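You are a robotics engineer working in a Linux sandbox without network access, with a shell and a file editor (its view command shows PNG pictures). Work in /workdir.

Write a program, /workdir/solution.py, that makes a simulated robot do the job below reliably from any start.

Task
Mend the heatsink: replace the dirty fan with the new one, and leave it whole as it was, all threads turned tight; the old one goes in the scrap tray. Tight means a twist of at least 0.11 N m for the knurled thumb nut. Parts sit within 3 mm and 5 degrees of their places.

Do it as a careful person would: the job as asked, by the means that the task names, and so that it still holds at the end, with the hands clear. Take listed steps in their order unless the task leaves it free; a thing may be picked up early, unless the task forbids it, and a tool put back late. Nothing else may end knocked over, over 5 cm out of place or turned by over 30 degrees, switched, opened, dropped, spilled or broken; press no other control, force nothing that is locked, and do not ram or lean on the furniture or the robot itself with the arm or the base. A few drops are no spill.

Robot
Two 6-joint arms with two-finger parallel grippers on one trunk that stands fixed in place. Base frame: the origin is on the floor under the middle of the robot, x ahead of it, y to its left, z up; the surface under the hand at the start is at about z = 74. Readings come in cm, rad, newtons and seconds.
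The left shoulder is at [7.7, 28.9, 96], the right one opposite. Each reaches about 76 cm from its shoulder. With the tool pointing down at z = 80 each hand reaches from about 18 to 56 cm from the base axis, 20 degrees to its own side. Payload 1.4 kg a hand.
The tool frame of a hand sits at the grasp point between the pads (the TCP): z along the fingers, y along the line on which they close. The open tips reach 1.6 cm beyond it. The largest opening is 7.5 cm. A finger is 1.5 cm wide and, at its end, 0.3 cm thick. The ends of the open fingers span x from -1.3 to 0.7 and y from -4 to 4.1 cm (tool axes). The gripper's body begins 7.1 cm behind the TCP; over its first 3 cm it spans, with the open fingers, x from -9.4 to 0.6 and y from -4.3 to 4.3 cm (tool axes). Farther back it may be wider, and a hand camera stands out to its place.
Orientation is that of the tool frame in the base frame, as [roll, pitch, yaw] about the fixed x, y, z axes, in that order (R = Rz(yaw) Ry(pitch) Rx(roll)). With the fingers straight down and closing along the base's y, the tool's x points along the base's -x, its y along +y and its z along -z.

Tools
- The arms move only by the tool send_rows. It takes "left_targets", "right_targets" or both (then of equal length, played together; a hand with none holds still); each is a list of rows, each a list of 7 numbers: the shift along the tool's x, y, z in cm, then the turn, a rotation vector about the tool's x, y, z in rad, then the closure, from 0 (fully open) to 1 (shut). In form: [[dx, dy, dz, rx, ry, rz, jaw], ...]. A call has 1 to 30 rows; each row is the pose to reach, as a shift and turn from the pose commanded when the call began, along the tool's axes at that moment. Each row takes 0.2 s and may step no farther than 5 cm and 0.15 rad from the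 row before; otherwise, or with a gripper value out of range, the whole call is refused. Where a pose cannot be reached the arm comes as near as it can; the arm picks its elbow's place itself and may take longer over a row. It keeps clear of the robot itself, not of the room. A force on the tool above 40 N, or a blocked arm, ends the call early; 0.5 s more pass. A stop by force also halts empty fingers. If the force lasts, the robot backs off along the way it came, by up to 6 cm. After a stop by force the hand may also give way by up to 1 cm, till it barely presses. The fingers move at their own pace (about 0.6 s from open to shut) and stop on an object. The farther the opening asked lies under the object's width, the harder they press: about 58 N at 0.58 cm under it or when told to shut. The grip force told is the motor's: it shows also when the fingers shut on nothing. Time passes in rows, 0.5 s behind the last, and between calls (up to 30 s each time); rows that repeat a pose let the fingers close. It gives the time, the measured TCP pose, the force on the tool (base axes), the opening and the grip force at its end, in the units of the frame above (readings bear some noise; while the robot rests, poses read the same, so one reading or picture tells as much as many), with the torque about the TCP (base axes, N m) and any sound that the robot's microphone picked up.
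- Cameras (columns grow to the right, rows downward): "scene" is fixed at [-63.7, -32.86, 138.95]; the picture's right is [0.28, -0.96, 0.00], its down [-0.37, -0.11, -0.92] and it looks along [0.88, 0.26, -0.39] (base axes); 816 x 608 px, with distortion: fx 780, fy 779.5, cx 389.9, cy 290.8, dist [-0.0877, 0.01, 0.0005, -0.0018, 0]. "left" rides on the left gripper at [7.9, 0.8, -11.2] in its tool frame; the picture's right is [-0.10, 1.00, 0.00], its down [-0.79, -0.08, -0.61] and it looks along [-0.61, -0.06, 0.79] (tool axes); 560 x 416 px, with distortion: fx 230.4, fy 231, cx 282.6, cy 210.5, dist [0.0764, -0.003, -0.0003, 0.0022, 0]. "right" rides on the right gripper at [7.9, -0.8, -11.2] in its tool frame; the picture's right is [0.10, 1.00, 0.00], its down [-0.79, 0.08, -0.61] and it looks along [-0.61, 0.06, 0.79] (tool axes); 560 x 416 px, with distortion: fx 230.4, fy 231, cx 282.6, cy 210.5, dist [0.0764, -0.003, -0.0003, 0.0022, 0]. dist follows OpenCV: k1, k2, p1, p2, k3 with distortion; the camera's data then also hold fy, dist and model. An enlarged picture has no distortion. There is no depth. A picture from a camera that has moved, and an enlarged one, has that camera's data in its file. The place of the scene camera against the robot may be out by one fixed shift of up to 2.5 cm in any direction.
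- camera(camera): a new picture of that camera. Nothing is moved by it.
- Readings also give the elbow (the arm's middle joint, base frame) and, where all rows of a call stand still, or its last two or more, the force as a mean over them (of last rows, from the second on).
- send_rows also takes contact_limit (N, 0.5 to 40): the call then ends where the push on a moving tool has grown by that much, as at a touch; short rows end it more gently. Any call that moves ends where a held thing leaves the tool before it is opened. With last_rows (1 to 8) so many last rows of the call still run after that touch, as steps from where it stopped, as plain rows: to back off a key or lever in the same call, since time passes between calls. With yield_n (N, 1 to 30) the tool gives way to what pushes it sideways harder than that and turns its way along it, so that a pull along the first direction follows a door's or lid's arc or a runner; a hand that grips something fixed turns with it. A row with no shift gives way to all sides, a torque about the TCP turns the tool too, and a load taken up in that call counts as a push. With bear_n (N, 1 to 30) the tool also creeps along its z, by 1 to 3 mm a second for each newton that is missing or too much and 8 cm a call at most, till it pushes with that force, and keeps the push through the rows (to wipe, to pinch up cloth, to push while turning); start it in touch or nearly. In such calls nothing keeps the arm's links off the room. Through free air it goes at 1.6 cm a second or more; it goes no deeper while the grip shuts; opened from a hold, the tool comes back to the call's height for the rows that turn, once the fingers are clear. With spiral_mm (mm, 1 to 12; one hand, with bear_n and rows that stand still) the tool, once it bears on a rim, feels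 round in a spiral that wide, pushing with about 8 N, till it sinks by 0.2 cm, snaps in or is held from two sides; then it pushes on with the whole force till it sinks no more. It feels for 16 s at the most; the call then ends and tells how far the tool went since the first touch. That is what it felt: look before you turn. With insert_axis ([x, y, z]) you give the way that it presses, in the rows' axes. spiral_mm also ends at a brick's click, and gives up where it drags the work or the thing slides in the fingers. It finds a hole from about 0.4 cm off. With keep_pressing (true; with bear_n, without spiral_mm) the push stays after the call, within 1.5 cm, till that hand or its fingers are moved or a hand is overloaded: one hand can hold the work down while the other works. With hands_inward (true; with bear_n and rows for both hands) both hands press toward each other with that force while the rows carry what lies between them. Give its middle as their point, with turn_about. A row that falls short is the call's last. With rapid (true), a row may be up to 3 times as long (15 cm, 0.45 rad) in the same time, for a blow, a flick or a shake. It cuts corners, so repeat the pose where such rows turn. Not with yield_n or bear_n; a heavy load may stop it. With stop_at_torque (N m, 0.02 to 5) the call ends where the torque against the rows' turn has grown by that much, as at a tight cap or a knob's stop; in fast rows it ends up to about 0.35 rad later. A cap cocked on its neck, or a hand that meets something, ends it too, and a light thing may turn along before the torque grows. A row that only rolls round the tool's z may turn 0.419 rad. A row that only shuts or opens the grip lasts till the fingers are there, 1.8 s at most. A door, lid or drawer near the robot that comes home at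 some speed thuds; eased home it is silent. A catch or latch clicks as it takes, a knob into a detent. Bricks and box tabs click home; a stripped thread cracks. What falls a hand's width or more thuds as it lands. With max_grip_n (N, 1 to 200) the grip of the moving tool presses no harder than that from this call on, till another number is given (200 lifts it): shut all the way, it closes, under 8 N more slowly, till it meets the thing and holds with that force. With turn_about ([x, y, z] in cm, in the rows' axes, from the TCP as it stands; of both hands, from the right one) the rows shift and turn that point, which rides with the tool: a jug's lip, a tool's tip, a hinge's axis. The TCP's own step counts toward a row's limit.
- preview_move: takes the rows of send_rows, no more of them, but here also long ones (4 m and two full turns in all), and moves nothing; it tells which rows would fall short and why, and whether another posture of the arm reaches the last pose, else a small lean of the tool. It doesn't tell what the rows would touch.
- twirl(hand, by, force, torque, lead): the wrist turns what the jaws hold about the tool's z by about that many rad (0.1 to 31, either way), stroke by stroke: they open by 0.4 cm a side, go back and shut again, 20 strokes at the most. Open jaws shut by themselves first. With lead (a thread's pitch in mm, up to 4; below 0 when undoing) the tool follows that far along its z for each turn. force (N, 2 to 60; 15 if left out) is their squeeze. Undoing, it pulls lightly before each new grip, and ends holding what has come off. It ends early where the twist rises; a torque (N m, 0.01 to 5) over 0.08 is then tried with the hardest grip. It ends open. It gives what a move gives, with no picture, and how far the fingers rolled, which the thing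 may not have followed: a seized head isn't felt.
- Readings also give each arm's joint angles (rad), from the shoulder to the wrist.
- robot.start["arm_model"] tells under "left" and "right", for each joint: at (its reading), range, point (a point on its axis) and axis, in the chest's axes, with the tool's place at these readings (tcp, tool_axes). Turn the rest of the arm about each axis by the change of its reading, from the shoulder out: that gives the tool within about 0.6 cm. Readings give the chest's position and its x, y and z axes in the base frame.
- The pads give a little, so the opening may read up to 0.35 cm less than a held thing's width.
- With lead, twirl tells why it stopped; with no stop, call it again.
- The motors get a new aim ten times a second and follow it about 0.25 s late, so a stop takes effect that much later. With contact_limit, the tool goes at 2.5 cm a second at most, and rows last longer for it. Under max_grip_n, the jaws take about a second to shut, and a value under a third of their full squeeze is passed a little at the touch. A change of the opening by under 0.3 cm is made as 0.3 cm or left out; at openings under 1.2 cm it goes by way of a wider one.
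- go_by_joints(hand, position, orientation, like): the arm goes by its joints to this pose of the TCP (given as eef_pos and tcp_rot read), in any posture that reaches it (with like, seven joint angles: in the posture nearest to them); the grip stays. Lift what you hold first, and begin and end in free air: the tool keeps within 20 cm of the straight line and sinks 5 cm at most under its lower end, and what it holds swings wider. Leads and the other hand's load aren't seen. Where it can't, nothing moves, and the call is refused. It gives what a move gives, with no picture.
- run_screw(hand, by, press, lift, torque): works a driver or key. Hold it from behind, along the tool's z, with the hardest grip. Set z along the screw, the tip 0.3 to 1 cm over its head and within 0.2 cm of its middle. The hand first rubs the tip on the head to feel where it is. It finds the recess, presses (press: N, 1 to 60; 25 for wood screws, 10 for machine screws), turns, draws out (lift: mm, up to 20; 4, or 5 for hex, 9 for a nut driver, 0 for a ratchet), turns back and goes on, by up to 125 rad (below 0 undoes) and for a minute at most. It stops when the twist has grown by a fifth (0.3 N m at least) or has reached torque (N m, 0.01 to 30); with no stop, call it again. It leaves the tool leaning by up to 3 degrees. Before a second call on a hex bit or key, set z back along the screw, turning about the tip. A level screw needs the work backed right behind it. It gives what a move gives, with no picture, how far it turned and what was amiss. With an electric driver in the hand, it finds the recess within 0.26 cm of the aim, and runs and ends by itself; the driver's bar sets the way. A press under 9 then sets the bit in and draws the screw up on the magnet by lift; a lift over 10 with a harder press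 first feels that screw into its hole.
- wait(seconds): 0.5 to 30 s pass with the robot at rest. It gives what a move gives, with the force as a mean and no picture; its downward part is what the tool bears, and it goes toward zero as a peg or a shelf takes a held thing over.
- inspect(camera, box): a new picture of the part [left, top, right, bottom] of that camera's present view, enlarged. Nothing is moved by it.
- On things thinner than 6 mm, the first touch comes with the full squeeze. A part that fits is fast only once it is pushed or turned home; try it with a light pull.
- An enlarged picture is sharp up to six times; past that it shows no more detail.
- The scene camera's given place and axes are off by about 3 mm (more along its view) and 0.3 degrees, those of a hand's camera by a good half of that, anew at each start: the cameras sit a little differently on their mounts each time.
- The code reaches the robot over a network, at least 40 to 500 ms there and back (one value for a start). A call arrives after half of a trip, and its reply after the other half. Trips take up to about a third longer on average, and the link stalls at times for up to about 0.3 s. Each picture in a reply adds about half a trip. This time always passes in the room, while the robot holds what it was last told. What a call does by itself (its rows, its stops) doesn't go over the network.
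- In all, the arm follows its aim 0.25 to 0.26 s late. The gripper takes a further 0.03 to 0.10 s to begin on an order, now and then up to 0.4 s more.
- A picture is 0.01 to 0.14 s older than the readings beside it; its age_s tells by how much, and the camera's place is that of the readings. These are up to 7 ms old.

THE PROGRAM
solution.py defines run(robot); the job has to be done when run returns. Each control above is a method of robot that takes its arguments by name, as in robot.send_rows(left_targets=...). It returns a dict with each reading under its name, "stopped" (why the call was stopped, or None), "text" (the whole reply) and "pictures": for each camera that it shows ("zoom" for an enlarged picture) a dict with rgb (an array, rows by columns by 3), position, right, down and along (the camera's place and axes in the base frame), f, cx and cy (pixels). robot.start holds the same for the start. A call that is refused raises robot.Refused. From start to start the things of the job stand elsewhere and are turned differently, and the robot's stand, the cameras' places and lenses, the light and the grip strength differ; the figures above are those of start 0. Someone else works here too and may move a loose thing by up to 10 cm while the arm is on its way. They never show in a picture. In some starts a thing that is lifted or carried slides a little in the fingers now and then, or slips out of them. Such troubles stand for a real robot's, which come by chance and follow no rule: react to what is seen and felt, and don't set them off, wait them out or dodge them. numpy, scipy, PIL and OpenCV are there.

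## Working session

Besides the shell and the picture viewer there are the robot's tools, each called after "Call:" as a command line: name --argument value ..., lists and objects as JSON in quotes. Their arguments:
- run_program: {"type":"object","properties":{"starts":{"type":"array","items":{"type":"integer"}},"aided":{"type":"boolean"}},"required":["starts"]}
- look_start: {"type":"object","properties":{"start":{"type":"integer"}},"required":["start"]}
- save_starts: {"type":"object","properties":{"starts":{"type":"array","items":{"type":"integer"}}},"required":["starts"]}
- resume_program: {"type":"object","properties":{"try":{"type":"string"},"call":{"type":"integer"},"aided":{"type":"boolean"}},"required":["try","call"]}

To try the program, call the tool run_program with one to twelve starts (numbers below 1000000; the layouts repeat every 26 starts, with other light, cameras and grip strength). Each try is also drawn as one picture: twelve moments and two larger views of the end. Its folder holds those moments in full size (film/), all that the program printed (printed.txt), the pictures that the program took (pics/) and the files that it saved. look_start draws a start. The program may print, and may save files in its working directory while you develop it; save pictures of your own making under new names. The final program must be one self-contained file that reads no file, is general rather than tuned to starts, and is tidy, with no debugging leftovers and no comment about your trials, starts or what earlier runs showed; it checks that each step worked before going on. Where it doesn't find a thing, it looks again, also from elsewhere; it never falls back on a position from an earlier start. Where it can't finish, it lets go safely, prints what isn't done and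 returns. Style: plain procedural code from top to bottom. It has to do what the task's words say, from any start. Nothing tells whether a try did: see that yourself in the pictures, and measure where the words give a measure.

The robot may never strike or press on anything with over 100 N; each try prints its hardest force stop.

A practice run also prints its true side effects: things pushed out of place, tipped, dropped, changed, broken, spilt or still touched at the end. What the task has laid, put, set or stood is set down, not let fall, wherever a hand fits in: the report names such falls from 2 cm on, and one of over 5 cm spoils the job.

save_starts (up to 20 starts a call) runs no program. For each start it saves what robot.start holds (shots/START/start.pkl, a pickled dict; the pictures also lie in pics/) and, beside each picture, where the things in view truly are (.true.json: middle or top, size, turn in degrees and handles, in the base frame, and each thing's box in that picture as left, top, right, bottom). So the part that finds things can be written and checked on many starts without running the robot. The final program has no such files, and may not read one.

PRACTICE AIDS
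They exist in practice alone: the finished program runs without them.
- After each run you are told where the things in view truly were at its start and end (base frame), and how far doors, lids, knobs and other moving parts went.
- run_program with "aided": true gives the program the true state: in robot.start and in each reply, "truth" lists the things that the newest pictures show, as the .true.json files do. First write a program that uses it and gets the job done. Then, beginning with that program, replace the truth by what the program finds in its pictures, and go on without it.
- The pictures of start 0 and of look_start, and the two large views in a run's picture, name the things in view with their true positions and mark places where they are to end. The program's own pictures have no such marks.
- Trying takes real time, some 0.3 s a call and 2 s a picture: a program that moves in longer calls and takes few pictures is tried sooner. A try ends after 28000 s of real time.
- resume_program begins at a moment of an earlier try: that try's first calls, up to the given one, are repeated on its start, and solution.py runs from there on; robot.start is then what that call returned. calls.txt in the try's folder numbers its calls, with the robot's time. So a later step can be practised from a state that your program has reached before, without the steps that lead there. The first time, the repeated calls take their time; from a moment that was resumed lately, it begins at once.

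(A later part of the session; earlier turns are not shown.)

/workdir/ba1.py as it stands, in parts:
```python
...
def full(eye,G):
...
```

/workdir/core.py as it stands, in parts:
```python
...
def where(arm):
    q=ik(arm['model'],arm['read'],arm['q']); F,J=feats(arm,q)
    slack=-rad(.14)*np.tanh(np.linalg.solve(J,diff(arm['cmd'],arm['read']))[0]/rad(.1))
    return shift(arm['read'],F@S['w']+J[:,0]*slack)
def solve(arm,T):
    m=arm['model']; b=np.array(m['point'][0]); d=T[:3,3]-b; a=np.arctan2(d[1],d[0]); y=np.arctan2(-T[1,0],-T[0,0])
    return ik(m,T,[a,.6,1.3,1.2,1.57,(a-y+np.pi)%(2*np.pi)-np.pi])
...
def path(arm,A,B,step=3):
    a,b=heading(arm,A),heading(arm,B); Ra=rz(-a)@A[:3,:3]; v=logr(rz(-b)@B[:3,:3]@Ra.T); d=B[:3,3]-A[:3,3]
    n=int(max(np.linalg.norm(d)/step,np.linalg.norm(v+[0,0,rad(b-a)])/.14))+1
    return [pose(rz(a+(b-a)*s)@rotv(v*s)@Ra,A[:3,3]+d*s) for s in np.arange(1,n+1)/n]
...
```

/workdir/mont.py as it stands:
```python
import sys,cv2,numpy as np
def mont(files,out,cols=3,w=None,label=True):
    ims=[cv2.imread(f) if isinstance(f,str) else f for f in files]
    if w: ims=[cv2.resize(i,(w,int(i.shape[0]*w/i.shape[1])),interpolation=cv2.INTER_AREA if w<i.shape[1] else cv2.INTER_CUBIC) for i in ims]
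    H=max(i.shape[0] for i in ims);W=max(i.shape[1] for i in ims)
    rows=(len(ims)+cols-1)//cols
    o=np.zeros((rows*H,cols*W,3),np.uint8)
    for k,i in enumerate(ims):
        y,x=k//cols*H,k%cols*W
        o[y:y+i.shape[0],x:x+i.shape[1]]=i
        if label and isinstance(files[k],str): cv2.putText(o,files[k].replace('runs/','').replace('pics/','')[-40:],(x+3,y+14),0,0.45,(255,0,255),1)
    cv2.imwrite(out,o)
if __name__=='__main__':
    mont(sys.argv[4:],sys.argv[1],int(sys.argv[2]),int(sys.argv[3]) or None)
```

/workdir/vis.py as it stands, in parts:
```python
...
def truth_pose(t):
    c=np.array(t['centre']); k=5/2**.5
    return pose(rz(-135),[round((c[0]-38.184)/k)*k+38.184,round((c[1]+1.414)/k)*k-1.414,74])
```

View /workdir/m1.png

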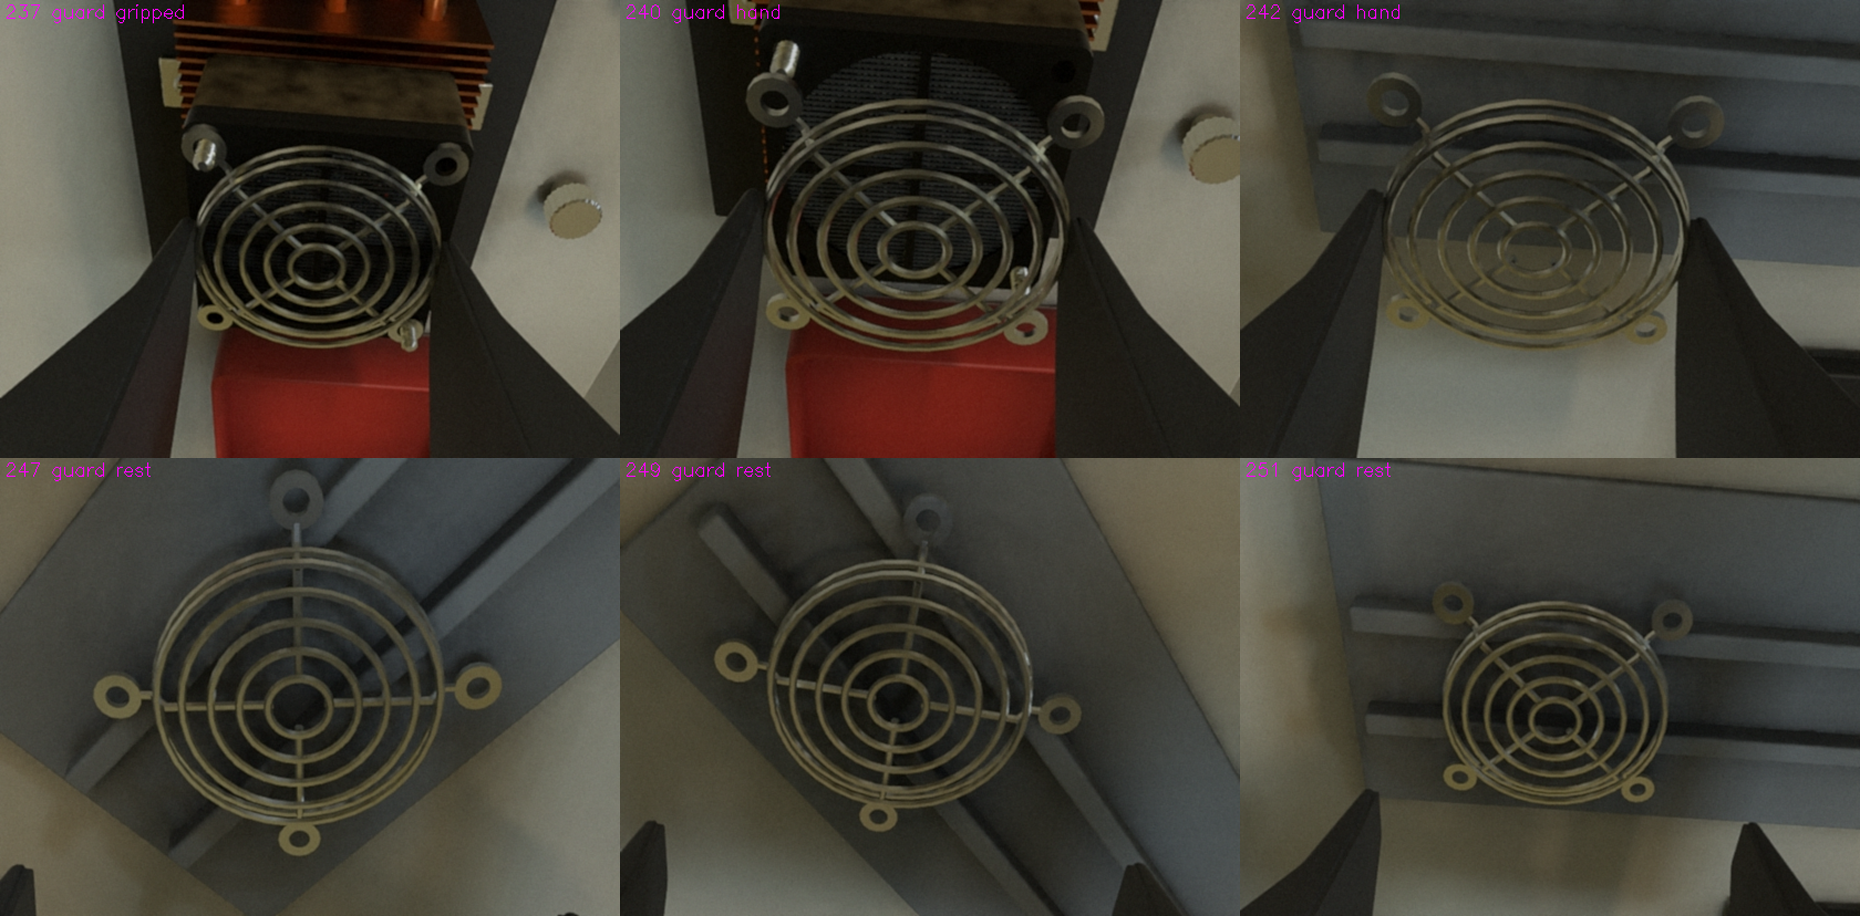

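```bash
cd /workdir; mkdir -p src; cat > src/a_geo.py <<'E'
"""Replaces the dirty fan of a heatsink. Lengths are in cm; poses are 4 x 4 matrices."""
import cv2
import numpy as np
from scipy.spatial.transform import Rotation

rad = np.radians
TABLE = 74.0
HANDS = ('left', 'right')


# ---------------------------------------------------------------- poses

def pose(R=np.eye(3), p=(0, 0, 0)):
    T = np.eye(4)
    T[:3, :3], T[:3, 3] = R, p
    return T


def inv(T):
    return pose(T[:3, :3].T, -T[:3, :3].T @ T[:3, 3])


def rotv(v):
    return cv2.Rodrigues(np.array(v, float))[0]


def logr(R):
    return Rotation.from_matrix(R).as_rotvec()


def rz(degrees):
    return rotv([0, 0, rad(degrees)])


def spin(degrees):
    return pose(rz(degrees))


def app(T, points):
    return np.asarray(points, float) @ T[:3, :3].T + T[:3, 3]


def diff(A, B):
    """Shift and turn, in base axes, that lead from pose B to pose A."""
    return np.r_[A[:3, 3] - B[:3, 3], logr(A[:3, :3] @ B[:3, :3].T)]


def shift(T, step):
    return pose(rotv(step[3:]) @ T[:3, :3], T[:3, 3] + step[:3])


def up(T, z):
    return pose(T[:3, :3], T[:3, 3] + [0, 0, z])


def norm(v):
    return float(np.linalg.norm(v))


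def unit(v):
    return v / (np.linalg.norm(v, axis=-1, keepdims=True) + 1e-12)


def wrap(degrees, period=360):
    return (degrees + period / 2) % period - period / 2


def yaw_of(T):
    return np.degrees(np.arctan2(T[1, 0], T[0, 0]))


def lean_of(T):
    return np.degrees(np.arccos(np.clip(T[2, 2], -1, 1)))


def rigid(axes, place):
    u, _, v = np.linalg.svd(np.array(axes).T)
    return pose(u @ v, place)


def corners(a, b, high, low=0):
    return np.array([(x, y, z) for x in (-a, a) for y in (-b, b) for z in (low, high)], float)

E
cat > src/b_models.py <<'E'

# ---------------------------------------------------------------- outlines of the things
# An outline has one row per edge point: place, direction of the edge, outward direction, and
# polarity (1: brighter outside, -1: darker outside, 0: either). It depends on the eye's place.

G = dict(fa=3., fh=2.5, fr=2.85, fhole=.215, hub=1.12, hubz=2.45, fc=.3,
         la=3., lh=.7, lr=2.65, lz=.6, lhole=.215, bar=.1,
         r1=.58, r2=1.12, r3=1.66, r4=2.2, r5=2.74, gz=.7, gl=.3, gw=.07, ro=.464, ri=.211, ze=.168, gs=.6,
         nr=.88, nh=1.95, nl=1., ns=.45, nw=.9, ra=4.5, rb=9., rh=.3, ta=6.5, tb=6., th=3.5, tl=.3)


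def line(a, b, outward, polarity, n):
    a, b = np.array(a, float), np.array(b, float)
    places = a + (b - a) * (np.arange(n)[:, None] + 0.5) / n
    return np.c_[places, np.tile(np.r_[unit(b - a), outward, polarity], (n, 1))]


def circle(centre, radius, polarity, n):
    a = (np.arange(n) + 0.5) * 2 * np.pi / n
    c, s = np.cos(a), np.sin(a)
    outward = np.c_[c, s, 0 * a]
    return np.c_[centre + radius * outward, -s, c, 0 * a, outward, np.full(n, polarity)]


def rod(eye, core, radius):
    """Both flanks of a round rod that runs along the given core."""
    side = unit(np.cross(core[:, 3:6], eye - core[:, :3]))
    return np.vstack([np.c_[core[:, :3] + s * radius * side, core[:, 3:6], s * side, core[:, 9]]
                      for s in (-1, 1)])


def block(eye, a, b, low, high, polarity, n, near=True):
    """The level edges that bound a box against its background."""
    edges = []
    for x, y in ((1, 0), (-1, 0), (0, 1), (0, -1)):
        outward, along = np.array([x, y, 0]), np.array([y, x, 0]) * (np.array([a, b, 0]) - 0.4)
        middle = outward * [a, b, 0]
        middle = middle + [0, 0, low if near and (eye - middle) @ outward > 0 else high]
        edges.append(line(middle - along, middle + along, outward, polarity, n))
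    return np.vstack(edges)


def holes(height, radius, polarity, n):
    return [circle((x, y, height), radius, polarity, n) for x in (-2.5, 2.5) for y in (-2.5, 2.5)]


def facing(eye, edges):
    return ((eye - edges[:, :3]) * edges[:, 6:9]).sum(1) > 0


def sink_outline(eye):
    return block(eye, 7.993, 6.491, 0.394, 1.0, 1, 50)


def rest_outline(eye):
    return block(eye, G['ra'], G['rb'], 0.1, G['rh'], 1, 30)


def tray_outline(eye):
    return block(eye, G['ta'], G['tb'], G['tl'], G['th'], 1, 30)


def fan_outline(eye):
    return np.vstack([block(eye, G['fa'], G['fa'], 0.03, G['fh'], 0, 20), circle((0, 0, G['fh']), G['fr'], 0, 60),
                      circle((0, 0, G['hubz']), G['hub'], -1, 40), *holes(G['fh'], G['fhole'], 1, 12)])


def filter_outline(eye):
    bars = [line(np.roll((s * 0.3, t * G['bar']), k).tolist() + [G['lz']],
                 np.roll((s * 2.5, t * G['bar']), k).tolist() + [G['lz']], np.r_[np.roll((0, t), k), 0], 1, 6)
            for s in (-1, 1) for t in (-1, 1) for k in (0, 1)]
    return np.vstack([block(eye, G['la'], G['la'], 0.03, G['lh'], 1, 24), circle((0, 0, G['lz']), G['lr'], -1, 48),
                      *bars, *holes(G['lh'], G['lhole'], 1, 8)])


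def guard_outline(eye):
    rings = [circle((0, 0, G['gz']), G['r%d' % k], 0, n) for k, n in ((1, 12), (2, 16), (3, 24), (4, 28), (5, 32))]
    spokes = [line((0.5 * x, 0.5 * y, G['gs']), (1.7 * x, 1.7 * y, G['gs']), (0, 0, 0), 0, 5)
              for x in (-1, 1) for y in (-1, 1)]
    eyelets = np.vstack(holes(G['ze'], G['ro'], 0, 16))
    eyelets[facing(eye, eyelets), 2] = 0.02
    return np.vstack([rod(eye, np.vstack(rings + spokes + [circle((0, 0, G['gl']), G['r5'], 0, 24)]), G['gw']), eyelets, *holes(G['ze'], G['ri'], 0, 10)])


def nut_outline(eye):
    head = rod(eye, line((0, 0, G['nl']), (0, 0, G['nh']), (0, 0, 0), 0, 8), G['nw'])
    return np.vstack([circle((0, 0, G['nh']), G['nr'], 0, 60), circle((0, 0, G['nl']), G['nw'], 0, 40), head])


FINGER = np.array([[-4.005, 0.118, -2.648], [-1.639, -0.029, 0.071], [-0.369, -0.059, 1.304],
                   [0.616, -0.031, 1.401], [0.776, 0.115, 1.49], [0.771, 0.644, -1.435], [0.788, 1.99, -4.686]])


def finger_outline(opening):
    edges = []
    for s in (-1, 1):
        P = (FINGER + [0, opening / 2, 0]) * [1, s, 1]
        for a, side, n in ((0, -1, 16), (1, -1, 10), (2, -1, 8), (4, 1, 16), (5, 1, 20)):
            trim = (P[a + 1] - P[a]) * 0.06
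            edges.append(line(P[a] + trim, P[a + 1] - trim, (0, side * s, 0), 1, n))
    return np.vstack(edges)


OUTLINE = {'sink': sink_outline, 'rest': rest_outline, 'tray': tray_outline, 'new fan': fan_outline,
           'dirty fan': fan_outline, 'filter': filter_outline, 'guard': guard_outline, 'nut': nut_outline}
SIZE = {'sink': (8, 6.5, 1), 'rest': (4.5, 9, 1.2), 'tray': (6.5, 6, 3.5), 'new fan': (3, 3, 2.5),
        'dirty fan': (3, 3, 2.5), 'filter': (3, 3, 0.7), 'guard': (3, 3, 0.8), 'nut': (0.9, 0.9, 2)}
E
cat > src/c_vision.py <<'E'


# ---------------------------------------------------------------- finding outlines in pictures
# A picture carries 'camera', the camera's pose in the base frame, and 'free', a mask of the pixels
# that the robot's own hand does not cover.

def project(picture, points):
    X = app(inv(picture['camera']), points)
    z = np.maximum(X[..., 2], 0.5)
    x, y = X[..., 0] / z, X[..., 1] / z
    if 'dist' in picture:
        k1, k2, p1, p2, _ = picture['dist']
        r = np.minimum(x * x + y * y, 4)
        k = 1 + k1 * r + k2 * r * r
        x, y = x * k + 2 * p1 * x * y + p2 * (r + 2 * x * x), y * k + p1 * (r + 2 * y * y) + 2 * p2 * x * y
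    return np.stack([picture['cx'] + picture['f'] * x, picture['cy'] + picture.get('fy', picture['f']) * y], -1) - 0.5


def sample(image, uv):
    uv = uv.astype(np.float32)
    return cv2.remap(image, uv[..., 0], uv[..., 1], cv2.INTER_LINEAR, borderMode=cv2.BORDER_CONSTANT)


def cover(picture, solids):
    """A copy of the picture in which the convex solids (lists of points) count as covered."""
    free = picture.get('free', np.ones(picture['rgb'].shape[:2], np.float32)).copy()
    free[:4], free[-4:], free[:, :4], free[:, -4:] = 0, 0, 0, 0
    for points in solids:
        uv = np.clip(project(picture, points), -1e4, 1e4).astype(np.int32)
        cv2.fillConvexPoly(free, cv2.convexHull(uv), 0)
    return dict(picture, free=free)


def visible(picture, T, outline):
    """The outline's points that show: base-frame places, pixels, pixel normals and polarities."""
    E = outline(app(inv(T), picture['camera'][:3, 3]))
    places = app(T, E[:, :3])
    uv = project(picture, places)
    along, outward = (project(picture, app(T, E[:, :3] + 0.01 * E[:, k:k + 3])) - uv for k in (3, 6))
    normals = unit(along)[:, ::-1] * [-1, 1]
    normals *= np.where((normals * outward).sum(1) < 0, -1, 1)[:, None]
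    keep = sample(picture['free'], uv[None])[0] > 0.99
    return places[keep], uv[keep], normals[keep], E[keep, 9], keep


def nearest_edges(image, uv, normals, polarity, reach):
    """For each point, how many pixels along its normal the best edge lies, and whether there is one."""
    steps = np.arange(-reach - 1, reach + 1.01, 0.5)
    rays = uv[:, None] + normals[:, None] * steps[None, :, None]
    profile = sum(sample(image, rays + k * (normals[:, ::-1] * [-1, 1])[:, None]) for k in (-1, 0, 1)) / 3
    change = profile[:, 2:] - profile[:, :-2]
    slope = np.where(polarity[:, None] == 0, np.sqrt((change ** 2).mean(2)), change.mean(2) * polarity[:, None])
    peaks = (slope[:, 1:-1] >= slope[:, :-2]) & (slope[:, 1:-1] > slope[:, 2:])
    merit = np.where(peaks, slope[:, 1:-1], 0) * np.exp(-0.5 * (steps[2:-2] / (reach + 0.5)) ** 2)
    row, best = np.arange(len(uv)), merit.argmax(1) + 1
    a, b, c = slope[row, best - 1], slope[row, best], slope[row, best + 1]
    offset = steps[best + 1] + np.clip(0.25 * (a - c) / np.minimum(a - 2 * b + c, -1e-6), -0.5, 0.5)
    return offset, (merit.max(1) > 0) & (b > 1.2 + 0.015 * profile[row, best + 1].mean(1))


def fit(picture, T, outline, spread, reaches=(8, 6, 4, 3, 2, 2, 1.5)):
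    """Draws pose T onto the picture's edges; spread is how far it may be off (cm and rad, base axes).
    Gives the pose, the share of outline points that lie on an edge, and the fit's information matrix."""
    image = cv2.GaussianBlur(picture['rgb'].astype(np.float32), (0, 0), 0.8)
    first, stiffness = T, np.diag(0.5 / np.array(spread) ** 2)
    for reach in reaches:
        places, uv, normals, polarity, keep = visible(picture, T, outline)
        if keep.mean() < 0.2:
            return first, 0.0, np.zeros((6, 6))
        offset, found = nearest_edges(image, uv, normals, polarity, reach)
        pull = np.stack([((project(picture, places + 1e-4 * e) - uv) * normals).sum(1) * 1e4 for e in np.eye(3)], 1)
        J = np.c_[pull, np.cross(places - T[:3, 3], pull)]
        step = np.zeros(6)
        for width in (0.5, 0.35, 0.25, 0.2):
            weight = found / (1 + ((offset - J @ step) / max(width * reach, 0.6)) ** 2) ** 2
            information = (J.T * weight) @ J
            step = np.linalg.solve(information + stiffness, (J.T * weight) @ offset + stiffness @ diff(first, T))
        T = shift(T, step)
    DBG.update(keep=keep, q=uv + normals * offset[:, None], n=normals, J=J, inl=found & (abs(offset - J @ step) < 0.8), uv=uv)
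    return T, float((found & (abs(offset - J @ step) < 0.8)).mean()), information


def from_above(picture, centre, radius, cell):
    """The picture redrawn on the level square round centre (rows along x), and which cells it shows."""
    steps = np.arange(-round(radius / cell), round(radius / cell) + 1) * cell
    ground = centre + np.stack(np.meshgrid(steps, steps, [0], indexing='ij'), -1)[:, :, 0]
    uv = project(picture, ground)
    blur = 0.4 * cell * picture['f'] / norm(picture['camera'][:3, 3] - centre)
    image = cv2.GaussianBlur(picture['rgb'].astype(np.float32), (0, 0), max(blur, 0.5))
    ahead = app(inv(picture['camera']), ground)[..., 2] > 2
    return sample(image, uv), (sample(picture['free'], uv) > 0.99) & ahead


def search(picture, guesses, outline, size, radius, count=4):
    """Slides each guessed pose up to radius over the level; gives the poses that meet most edges."""
    cell = max(size[:2]) / 22
    half = int((np.hypot(*size[:2]) + size[2] * 1.5) / cell)
    centre, eye = app(guesses[0], (0, 0, size[2])), picture['camera'][:3, 3]
    image, shown = from_above(picture, centre, radius + half * cell, cell)
    image = np.log(image + 25)
    gx, gy = (cv2.Sobel(image, cv2.CV_32F, 1 - k, k) / 8 for k in (1, 0))
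    field = np.dstack([(gx * gx - gy * gy).mean(2), 2 * (gx * gy).mean(2)])
    field /= np.linalg.norm(field, axis=2, keepdims=True) + 0.02 ** 2
    field = cv2.GaussianBlur(field * cv2.erode(np.float32(shown), np.ones((3, 3)))[..., None], (0, 0), 1.0)
    found = []
    for T in guesses:
        E = outline(app(inv(T), eye))
        a, b = (app(T, E[:, :3] + 0.01 * k * E[:, 3:6]) - eye for k in (0, 1))
        a, b = ((eye + p * ((centre[2] - eye[2]) / p[:, 2:]) - centre)[:, :2] / cell for p in (a, b))
        angle = 2 * np.arctan2(*(b - a).T[::-1])
        template = np.zeros((2 * half + 1, 2 * half + 1, 2), np.float32)
        np.add.at(template, tuple(np.clip(np.round(a).astype(int) + half, 0, 2 * half).T),
                  -np.c_[np.cos(angle), np.sin(angle)] / len(E))
        score = cv2.matchTemplate(field, template, cv2.TM_CCORR)
        i, j = np.nonzero(score >= cv2.dilate(score, np.ones((9, 9))))
        for k in np.argsort(-score[i, j])[:count]:
            step = (np.array([i[k], j[k]]) - (len(score) - 1) / 2) * cell
            found.append((score[i[k], j[k]], shift(T, np.r_[step, 0, 0, 0, 0])))
    found.sort(key=lambda item: -item[0])
    DBG['scores'] = [s for s, _ in found[:count]]
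    return [T for _, T in found[:count]]
DBG = {}
E
cat > lib.py <<'E'
import pickle,glob,sys
for f in sorted(glob.glob('/workdir/src/[a-d]_*.py')): exec(compile(open(f).read(),f,'exec'))
np.set_printoptions(precision=2,suppress=True,linewidth=200)
from mont import mont
def draw(pic,T,outline,o=None,k=1.5,inl=None):
    if o is None:
        im=pic['rgb'][:,:,::-1]; im=(255*(im/255.)**.7).astype(np.uint8)
        o=cv2.resize(im,None,fx=k,fy=k,interpolation=cv2.INTER_CUBIC)
    uv=visible(pic,T,outline)[1]
    for i,u in enumerate(uv):
        col=(0,255,0) if inl is None or len(inl)!=len(uv) or inl[i] else (255,0,255)
        cv2.circle(o,tuple(int(v*16) for v in (u+.5)*k-.5),16,col,-1,cv2.LINE_AA,4)
    return o
def label(o,t): cv2.putText(o,t,(4,20),0,.7,(0,255,255),2); return o
E
cat > geo0.py <<'E'
from lib import *
from vis import truth_pose,tcp
def fingermask(T,w):
    out=[]
    for s in (-1,1):
        for P in ([(-4.1,0,-2.65),(-1.75,-.12,.1),(-.45,-.14,1.4),(.85,-.1,1.55),(.85,.25,1.55),(.85,.75,-1.4),(-4.1,.9,-2.65)],[(.85,.75,-1.4),(.85,2.1,-4.7),(.85,0,-1.4),(-4.1,0,-2.65),(-6.3,0,-4.7),(-9.4,0,-7.1),(-9.4,3,-7.1),(.85,2.6,-7.1)]):
            out.append(app(T,(np.array(P)+[0,w/2,0])*[1,s,1]))
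    return out
V=[]
for run in ('017_start3','018_start3','019_start1','019_start20'):
    L=pickle.load(open(f'runs/{run}/log.pkl','rb'))
    Ht=truth_pose([t for t in pickle.load(open(f'shots/{run.split("start")[1]}/start.pkl','rb')).get('truth',[]) or __import__('json').load(open(f'shots/{run.split("start")[1]}/pics/000_left.true.json')) if t['name']=='copper heatsink'][0]) if 0 else None
    last=None; sink=None
    for i,e in enumerate(L['log']):
        if 'left_opening' in e['r']: last=e['r']
        if 'pic' not in e: continue
        h=e['kw']['camera']; p=dict(e['pic']); p['camera']=p['T']; tool=p['T']@inv(p['mount']); w=last[h+'_opening'] if last else 7.5
        p=cover(p,fingermask(tool,w)); p.update(tool=tool,w=w,id=f'{run} {i+1}',tag=e.get('tag',''),truth=e['r'].get('truth',[]))
        V.append(p)
pickle.dump(V,open('views.pkl','wb')); print(len(V)); print([ (t['name'],t['centre'],t.get('foot_top_z'),t.get('size')) for t in V[-30]['truth']])
E
python3 geo0.py
```

```text
303Traceback (most recent call last):
  File "/workdir/geo0.py", line 20, in <module>
    pickle.dump(V,open('views.pkl','wb')); print(len(V)); print([ (t['name'],t['centre'],t.get('foot_top_z'),t.get('size')) for t in V[-30]['truth']])
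                                                                             ~^^^^^^^^^^
KeyError: 'centre'
```

```bash
cd /workdir; cat > geo1.py <<'E'
from lib import *
from vis import truth_pose
V=pickle.load(open('views.pkl','rb'))
HT={}
for p in V:
    for t in p['truth']:
        if t['name']=='copper heatsink' and 'centre' in t: HT.setdefault(p['id'].split('start')[1].split()[0],truth_pose(t))
out=[];ims=[]
for p in V:
    tag=p['tag']; H=HT[p['id'].split('start')[1].split()[0]]
    kind=[k for k,s in (('guard','guard'),('filter','filter'),('dirty fan','dirty'),('new fan','new'),('nut','nut')) if s in tag]
    if not kind: continue
    kind=kind[0]; st=tag.replace('nut','nut ').split()[-1]
    zb={'guard':9,'filter':8.3,'dirty fan':5.8,'new fan':5.8,'nut':9.15}[kind]; zg={'guard':.25,'filter':.23,'nut':1.05}.get(kind,.9)
    axis=campose=None
    def at(z):
        C=p['camera']; d=C[:3,:3]@unit(np.array([(280-p['cx'])/p['f'],(207-p['cy'])/p['f'],1])); s=(z+SIZE[kind][2]/2-C[2,3])/d[2]; return np.r_[(C[:3,3]+s*d)[:2],z]
    if st in('stack',): c=app(H,(0,0,zb))
    elif st in ('hand','hover','peck','gripped'): c=p['tool'][:3,3]-[0,0,1.6+zg]
    elif st=='stud': c=p['tool'][:3,3]-[0,0,1.6+zg]
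    elif st=='rest': c=at(74.4 if 'fan' in kind else 75.2)
    else: c=at(74)
    yaws=[0] if kind=='nut' else np.arange(0,90,7.5)
    best=None
    for T in search(p,[pose(rz(y),c) for y in yaws],OUTLINE[kind],SIZE[kind],1.5,3):
        T,fr,I=fit(p,T,OUTLINE[kind],(.5,.5,.3,.02,.02,.1))
        if best is None or fr>best[1]: best=(T,fr,DBG['inl'])
    out.append(dict(p=p,kind=kind,T=best[0],fr=best[1],st=st))
pickle.dump(out,open('fits.pkl','wb'))
for kind in ('guard','filter','dirty fan','new fan','nut'):
    print(kind,' '.join(f"{o['fr']:.2f}" for o in out if o['kind']==kind))
E
time python3 geo1.py
cat > geo2.py <<'E'
from lib import *
F=pickle.load(open('fits.pkl','rb')); kinds=sys.argv[1].split(','); a=eval(sys.argv[2])
import os
if os.path.exists('G.pkl'): G.update(pickle.load(open('G.pkl','rb')))
F=[o for o in F if o['kind'] in kinds]; ims=[]
for o in F[a]:
    T,fr,_=fit(o['p'],o['T'],OUTLINE[o['kind']],(.5,.5,.3,.02,.02,.1),(2,1.5))
    ims.append(label(draw(o['p'],T,OUTLINE[o['kind']],inl=DBG.get('inl'),k=1.12),f"{o['p']['id']} {fr:.2f}"))
mont(ims,'m1.png',3)
E
python3 geo2.py "new fan,dirty fan" "slice(0,None,2)"
```

```text
guard 0.41 0.46 0.39 0.37 0.41 0.42 0.50 0.52 0.53 0.57 0.51 0.48 0.52 0.50 0.45 0.41 0.43 0.36 0.38 0.51 0.48 0.41 0.53 0.44 0.43 0.54 0.49 0.49 0.51 0.50 0.55 0.44 0.43 0.47 0.48 0.49 0.36 0.48 0.48 0.54
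filter 0.30 0.36 0.20 0.34 0.44 0.63 0.67 0.65 0.62 0.66 0.62 0.64 0.63 0.64 0.62 0.64 0.63 0.57 0.27 0.22 0.34 0.50 0.18 0.41 0.62 0.64 0.57 0.63 0.65 0.63 0.70 0.60 0.42 0.66 0.61 0.53 0.49 0.58 0.58 0.72
dirty fan 0.34 0.25 0.27 0.26 0.26 0.78 0.81 0.78 0.86 0.81 0.85 0.84 0.74
new fan 0.77 0.73 0.72 0.71
nut 0.56 0.20 0.40 0.52 0.49 0.42 0.33 0.10 0.49 0.53 0.48 0.47 0.47 0.50 0.59 0.57 0.46 0.33 0.19 0.23 0.41 0.46 0.39 0.48 0.48 0.49 0.55 0.17 0.20 0.49 0.14 0.03 0.05 0.09 0.03 0.46 0.46 0.49 0.49 0.41 0.47 0.31 0.19 0.44 0.34 0.39 0.44 0.44 0.39 0.55 0.53 0.18 0.25 0.42 0.19 0.46 0.35 0.34 0.36
real	0m17.109s
user	0m15.146s
sys	0m2.009s
```

View /workdir/m1.png

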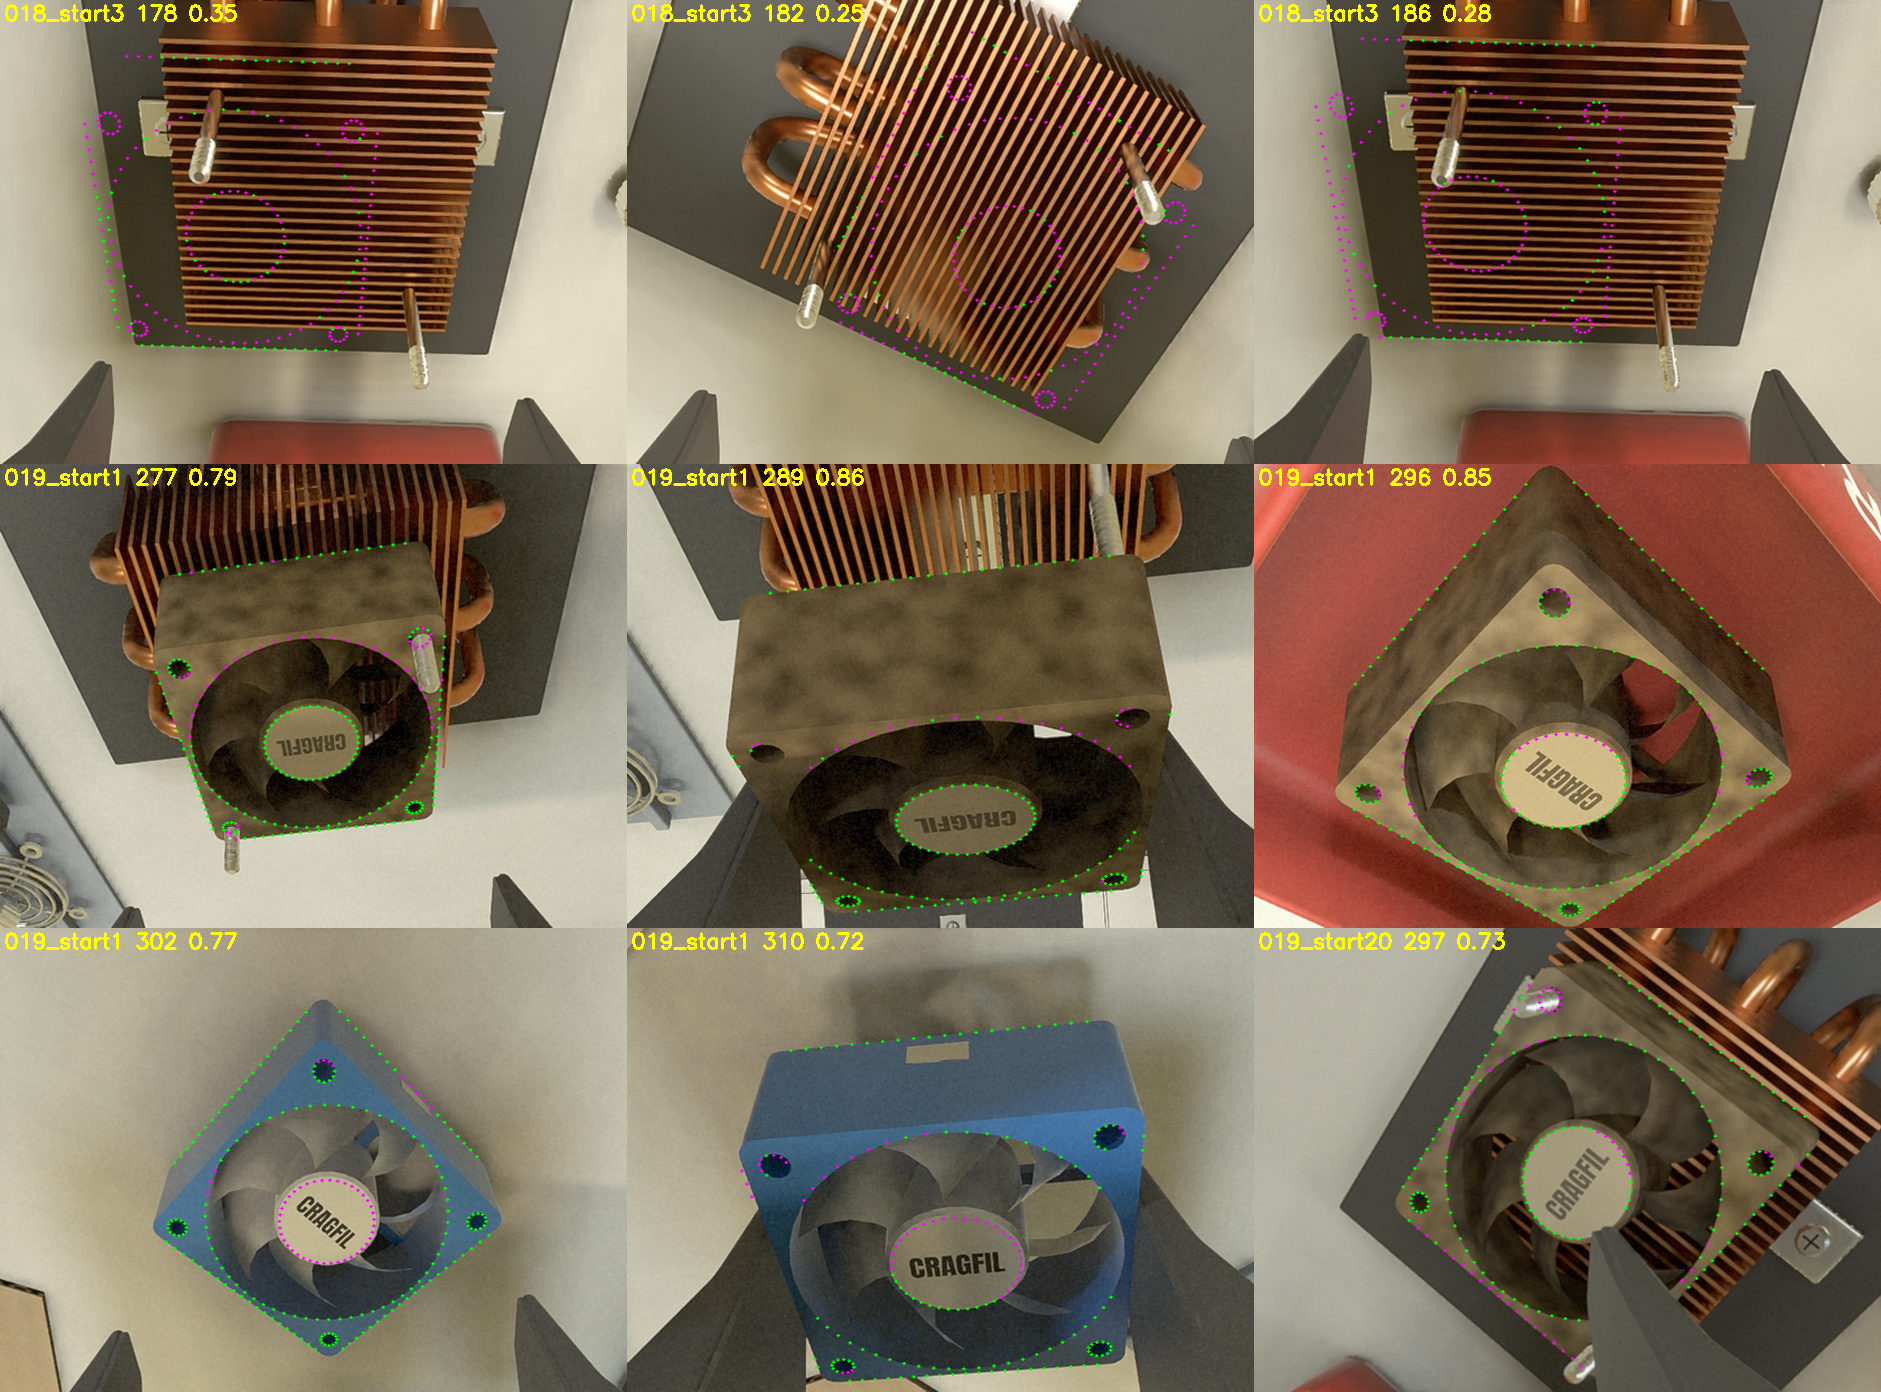

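```bash
cd /workdir; cat > geo3.py <<'E'
from lib import *
import os
if os.path.exists('G.pkl'): G.update(pickle.load(open('G.pkl','rb')))
F=pickle.load(open('fits.pkl','rb')); kinds=sys.argv[1].split(','); keys=sys.argv[2].split(','); lo=float(sys.argv[3])
F=[o for o in F if o['kind'] in kinds and o['fr']>lo]; print(len(F))
for it in range(int(sys.argv[4])):
    Hs=np.eye(len(keys))/.1**2; bs=np.zeros(len(keys)); rs=[]; frs=[]
    for o in F:
        p=o['p']; f=OUTLINE[o['kind']]
        o['T'],fr,_=fit(p,o['T'],f,(.5,.5,.3,.02,.02,.1),(5,3,2) if it<4 else (2,1.5)); frs.append(fr)
        if fr==0: continue
        D=dict(DBG); eye=app(inv(o['T']),p['camera'][:3,3])
        def res(): return ((D['q']-project(p,app(o['T'],f(eye)[D['keep'],:3])))*D['n']).sum(1)
        r=res(); Jg=[]
        for k in keys: G[k]+=1e-4; Jg.append((r-res())/1e-4); G[k]-=1e-4
        c=2.5 if it<4 else .8; w=1/(1+(r/c)**2); Jg=np.array(Jg).T*w[:,None]; Jp=D['J']*w[:,None]; r=r*w
        P=np.eye(len(r))-Jp@np.linalg.solve(Jp.T@Jp+np.diag([1,1,10,1e3,1e3,1]),Jp.T); Hs+=Jg.T@P@Jg; bs+=Jg.T@P@r
    for k,d in zip(keys,np.linalg.solve(Hs,bs)): G[k]+=d*1.5
print(np.round(frs,2),{k:round(float(G[k]),3) for k in keys})
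if len(sys.argv)>5: pickle.dump(G,open('G.pkl','wb'))
E
rm -f G.pkl; python3 geo3.py "dirty fan" fa,fh,fr,fhole,hub,hubz .6 10;python3 geo3.py "new fan" fa,fh,fr,fhole,hub,hubz .6 10 w; python3 geo3.py filter la,lh,lr,lz,lhole,bar .55 12 w; python3 geo3.py guard r1,r2,r3,r4,r5,gz,gl,gw,ro,ri,gs .45 14 w;  python3 geo2.py guard,filter "slice(2,None,9)"
```

```text
8
[0.94 0.93 0.91 1.   0.99 0.99 1.   0.93] {'fa': 3.002, 'fh': 2.54, 'fr': 2.838, 'fhole': 0.226, 'hub': 1.125, 'hubz': 2.467}
4
[0.8  0.83 0.8  0.78] {'fa': 3.0, 'fh': 2.549, 'fr': 2.84, 'fhole': 0.225, 'hub': 1.06, 'hubz': 2.572}
26
[0.75 0.78 0.8  0.74 0.77 0.74 0.77 0.75 0.75 0.74 0.75 0.74 0.67 0.7  0.72 0.63 0.64 0.75 0.73 0.76 0.71 0.83 0.69 0.68 0.67 0.84] {'la': 2.998, 'lh': 0.743, 'lr': 2.683, 'lz': 0.648, 'lhole': 0.225, 'bar': 0.102}
24
[0.51 0.59 0.82 0.62 0.82 0.5  0.6  0.64 0.65 0.58 0.6  0.81 0.69 0.59 0.59 0.63 0.69 0.72 0.71 0.76 0.77 0.7  0.74 0.76] {'r1': 0.598, 'r2': 1.148, 'r3': 1.697, 'r4': 2.246, 'r5': 2.754, 'gz': 0.738, 'gl': 0.291, 'gw': 0.077, 'ro': 0.46, 'ri': 0.228, 'gs': 0.596}
```

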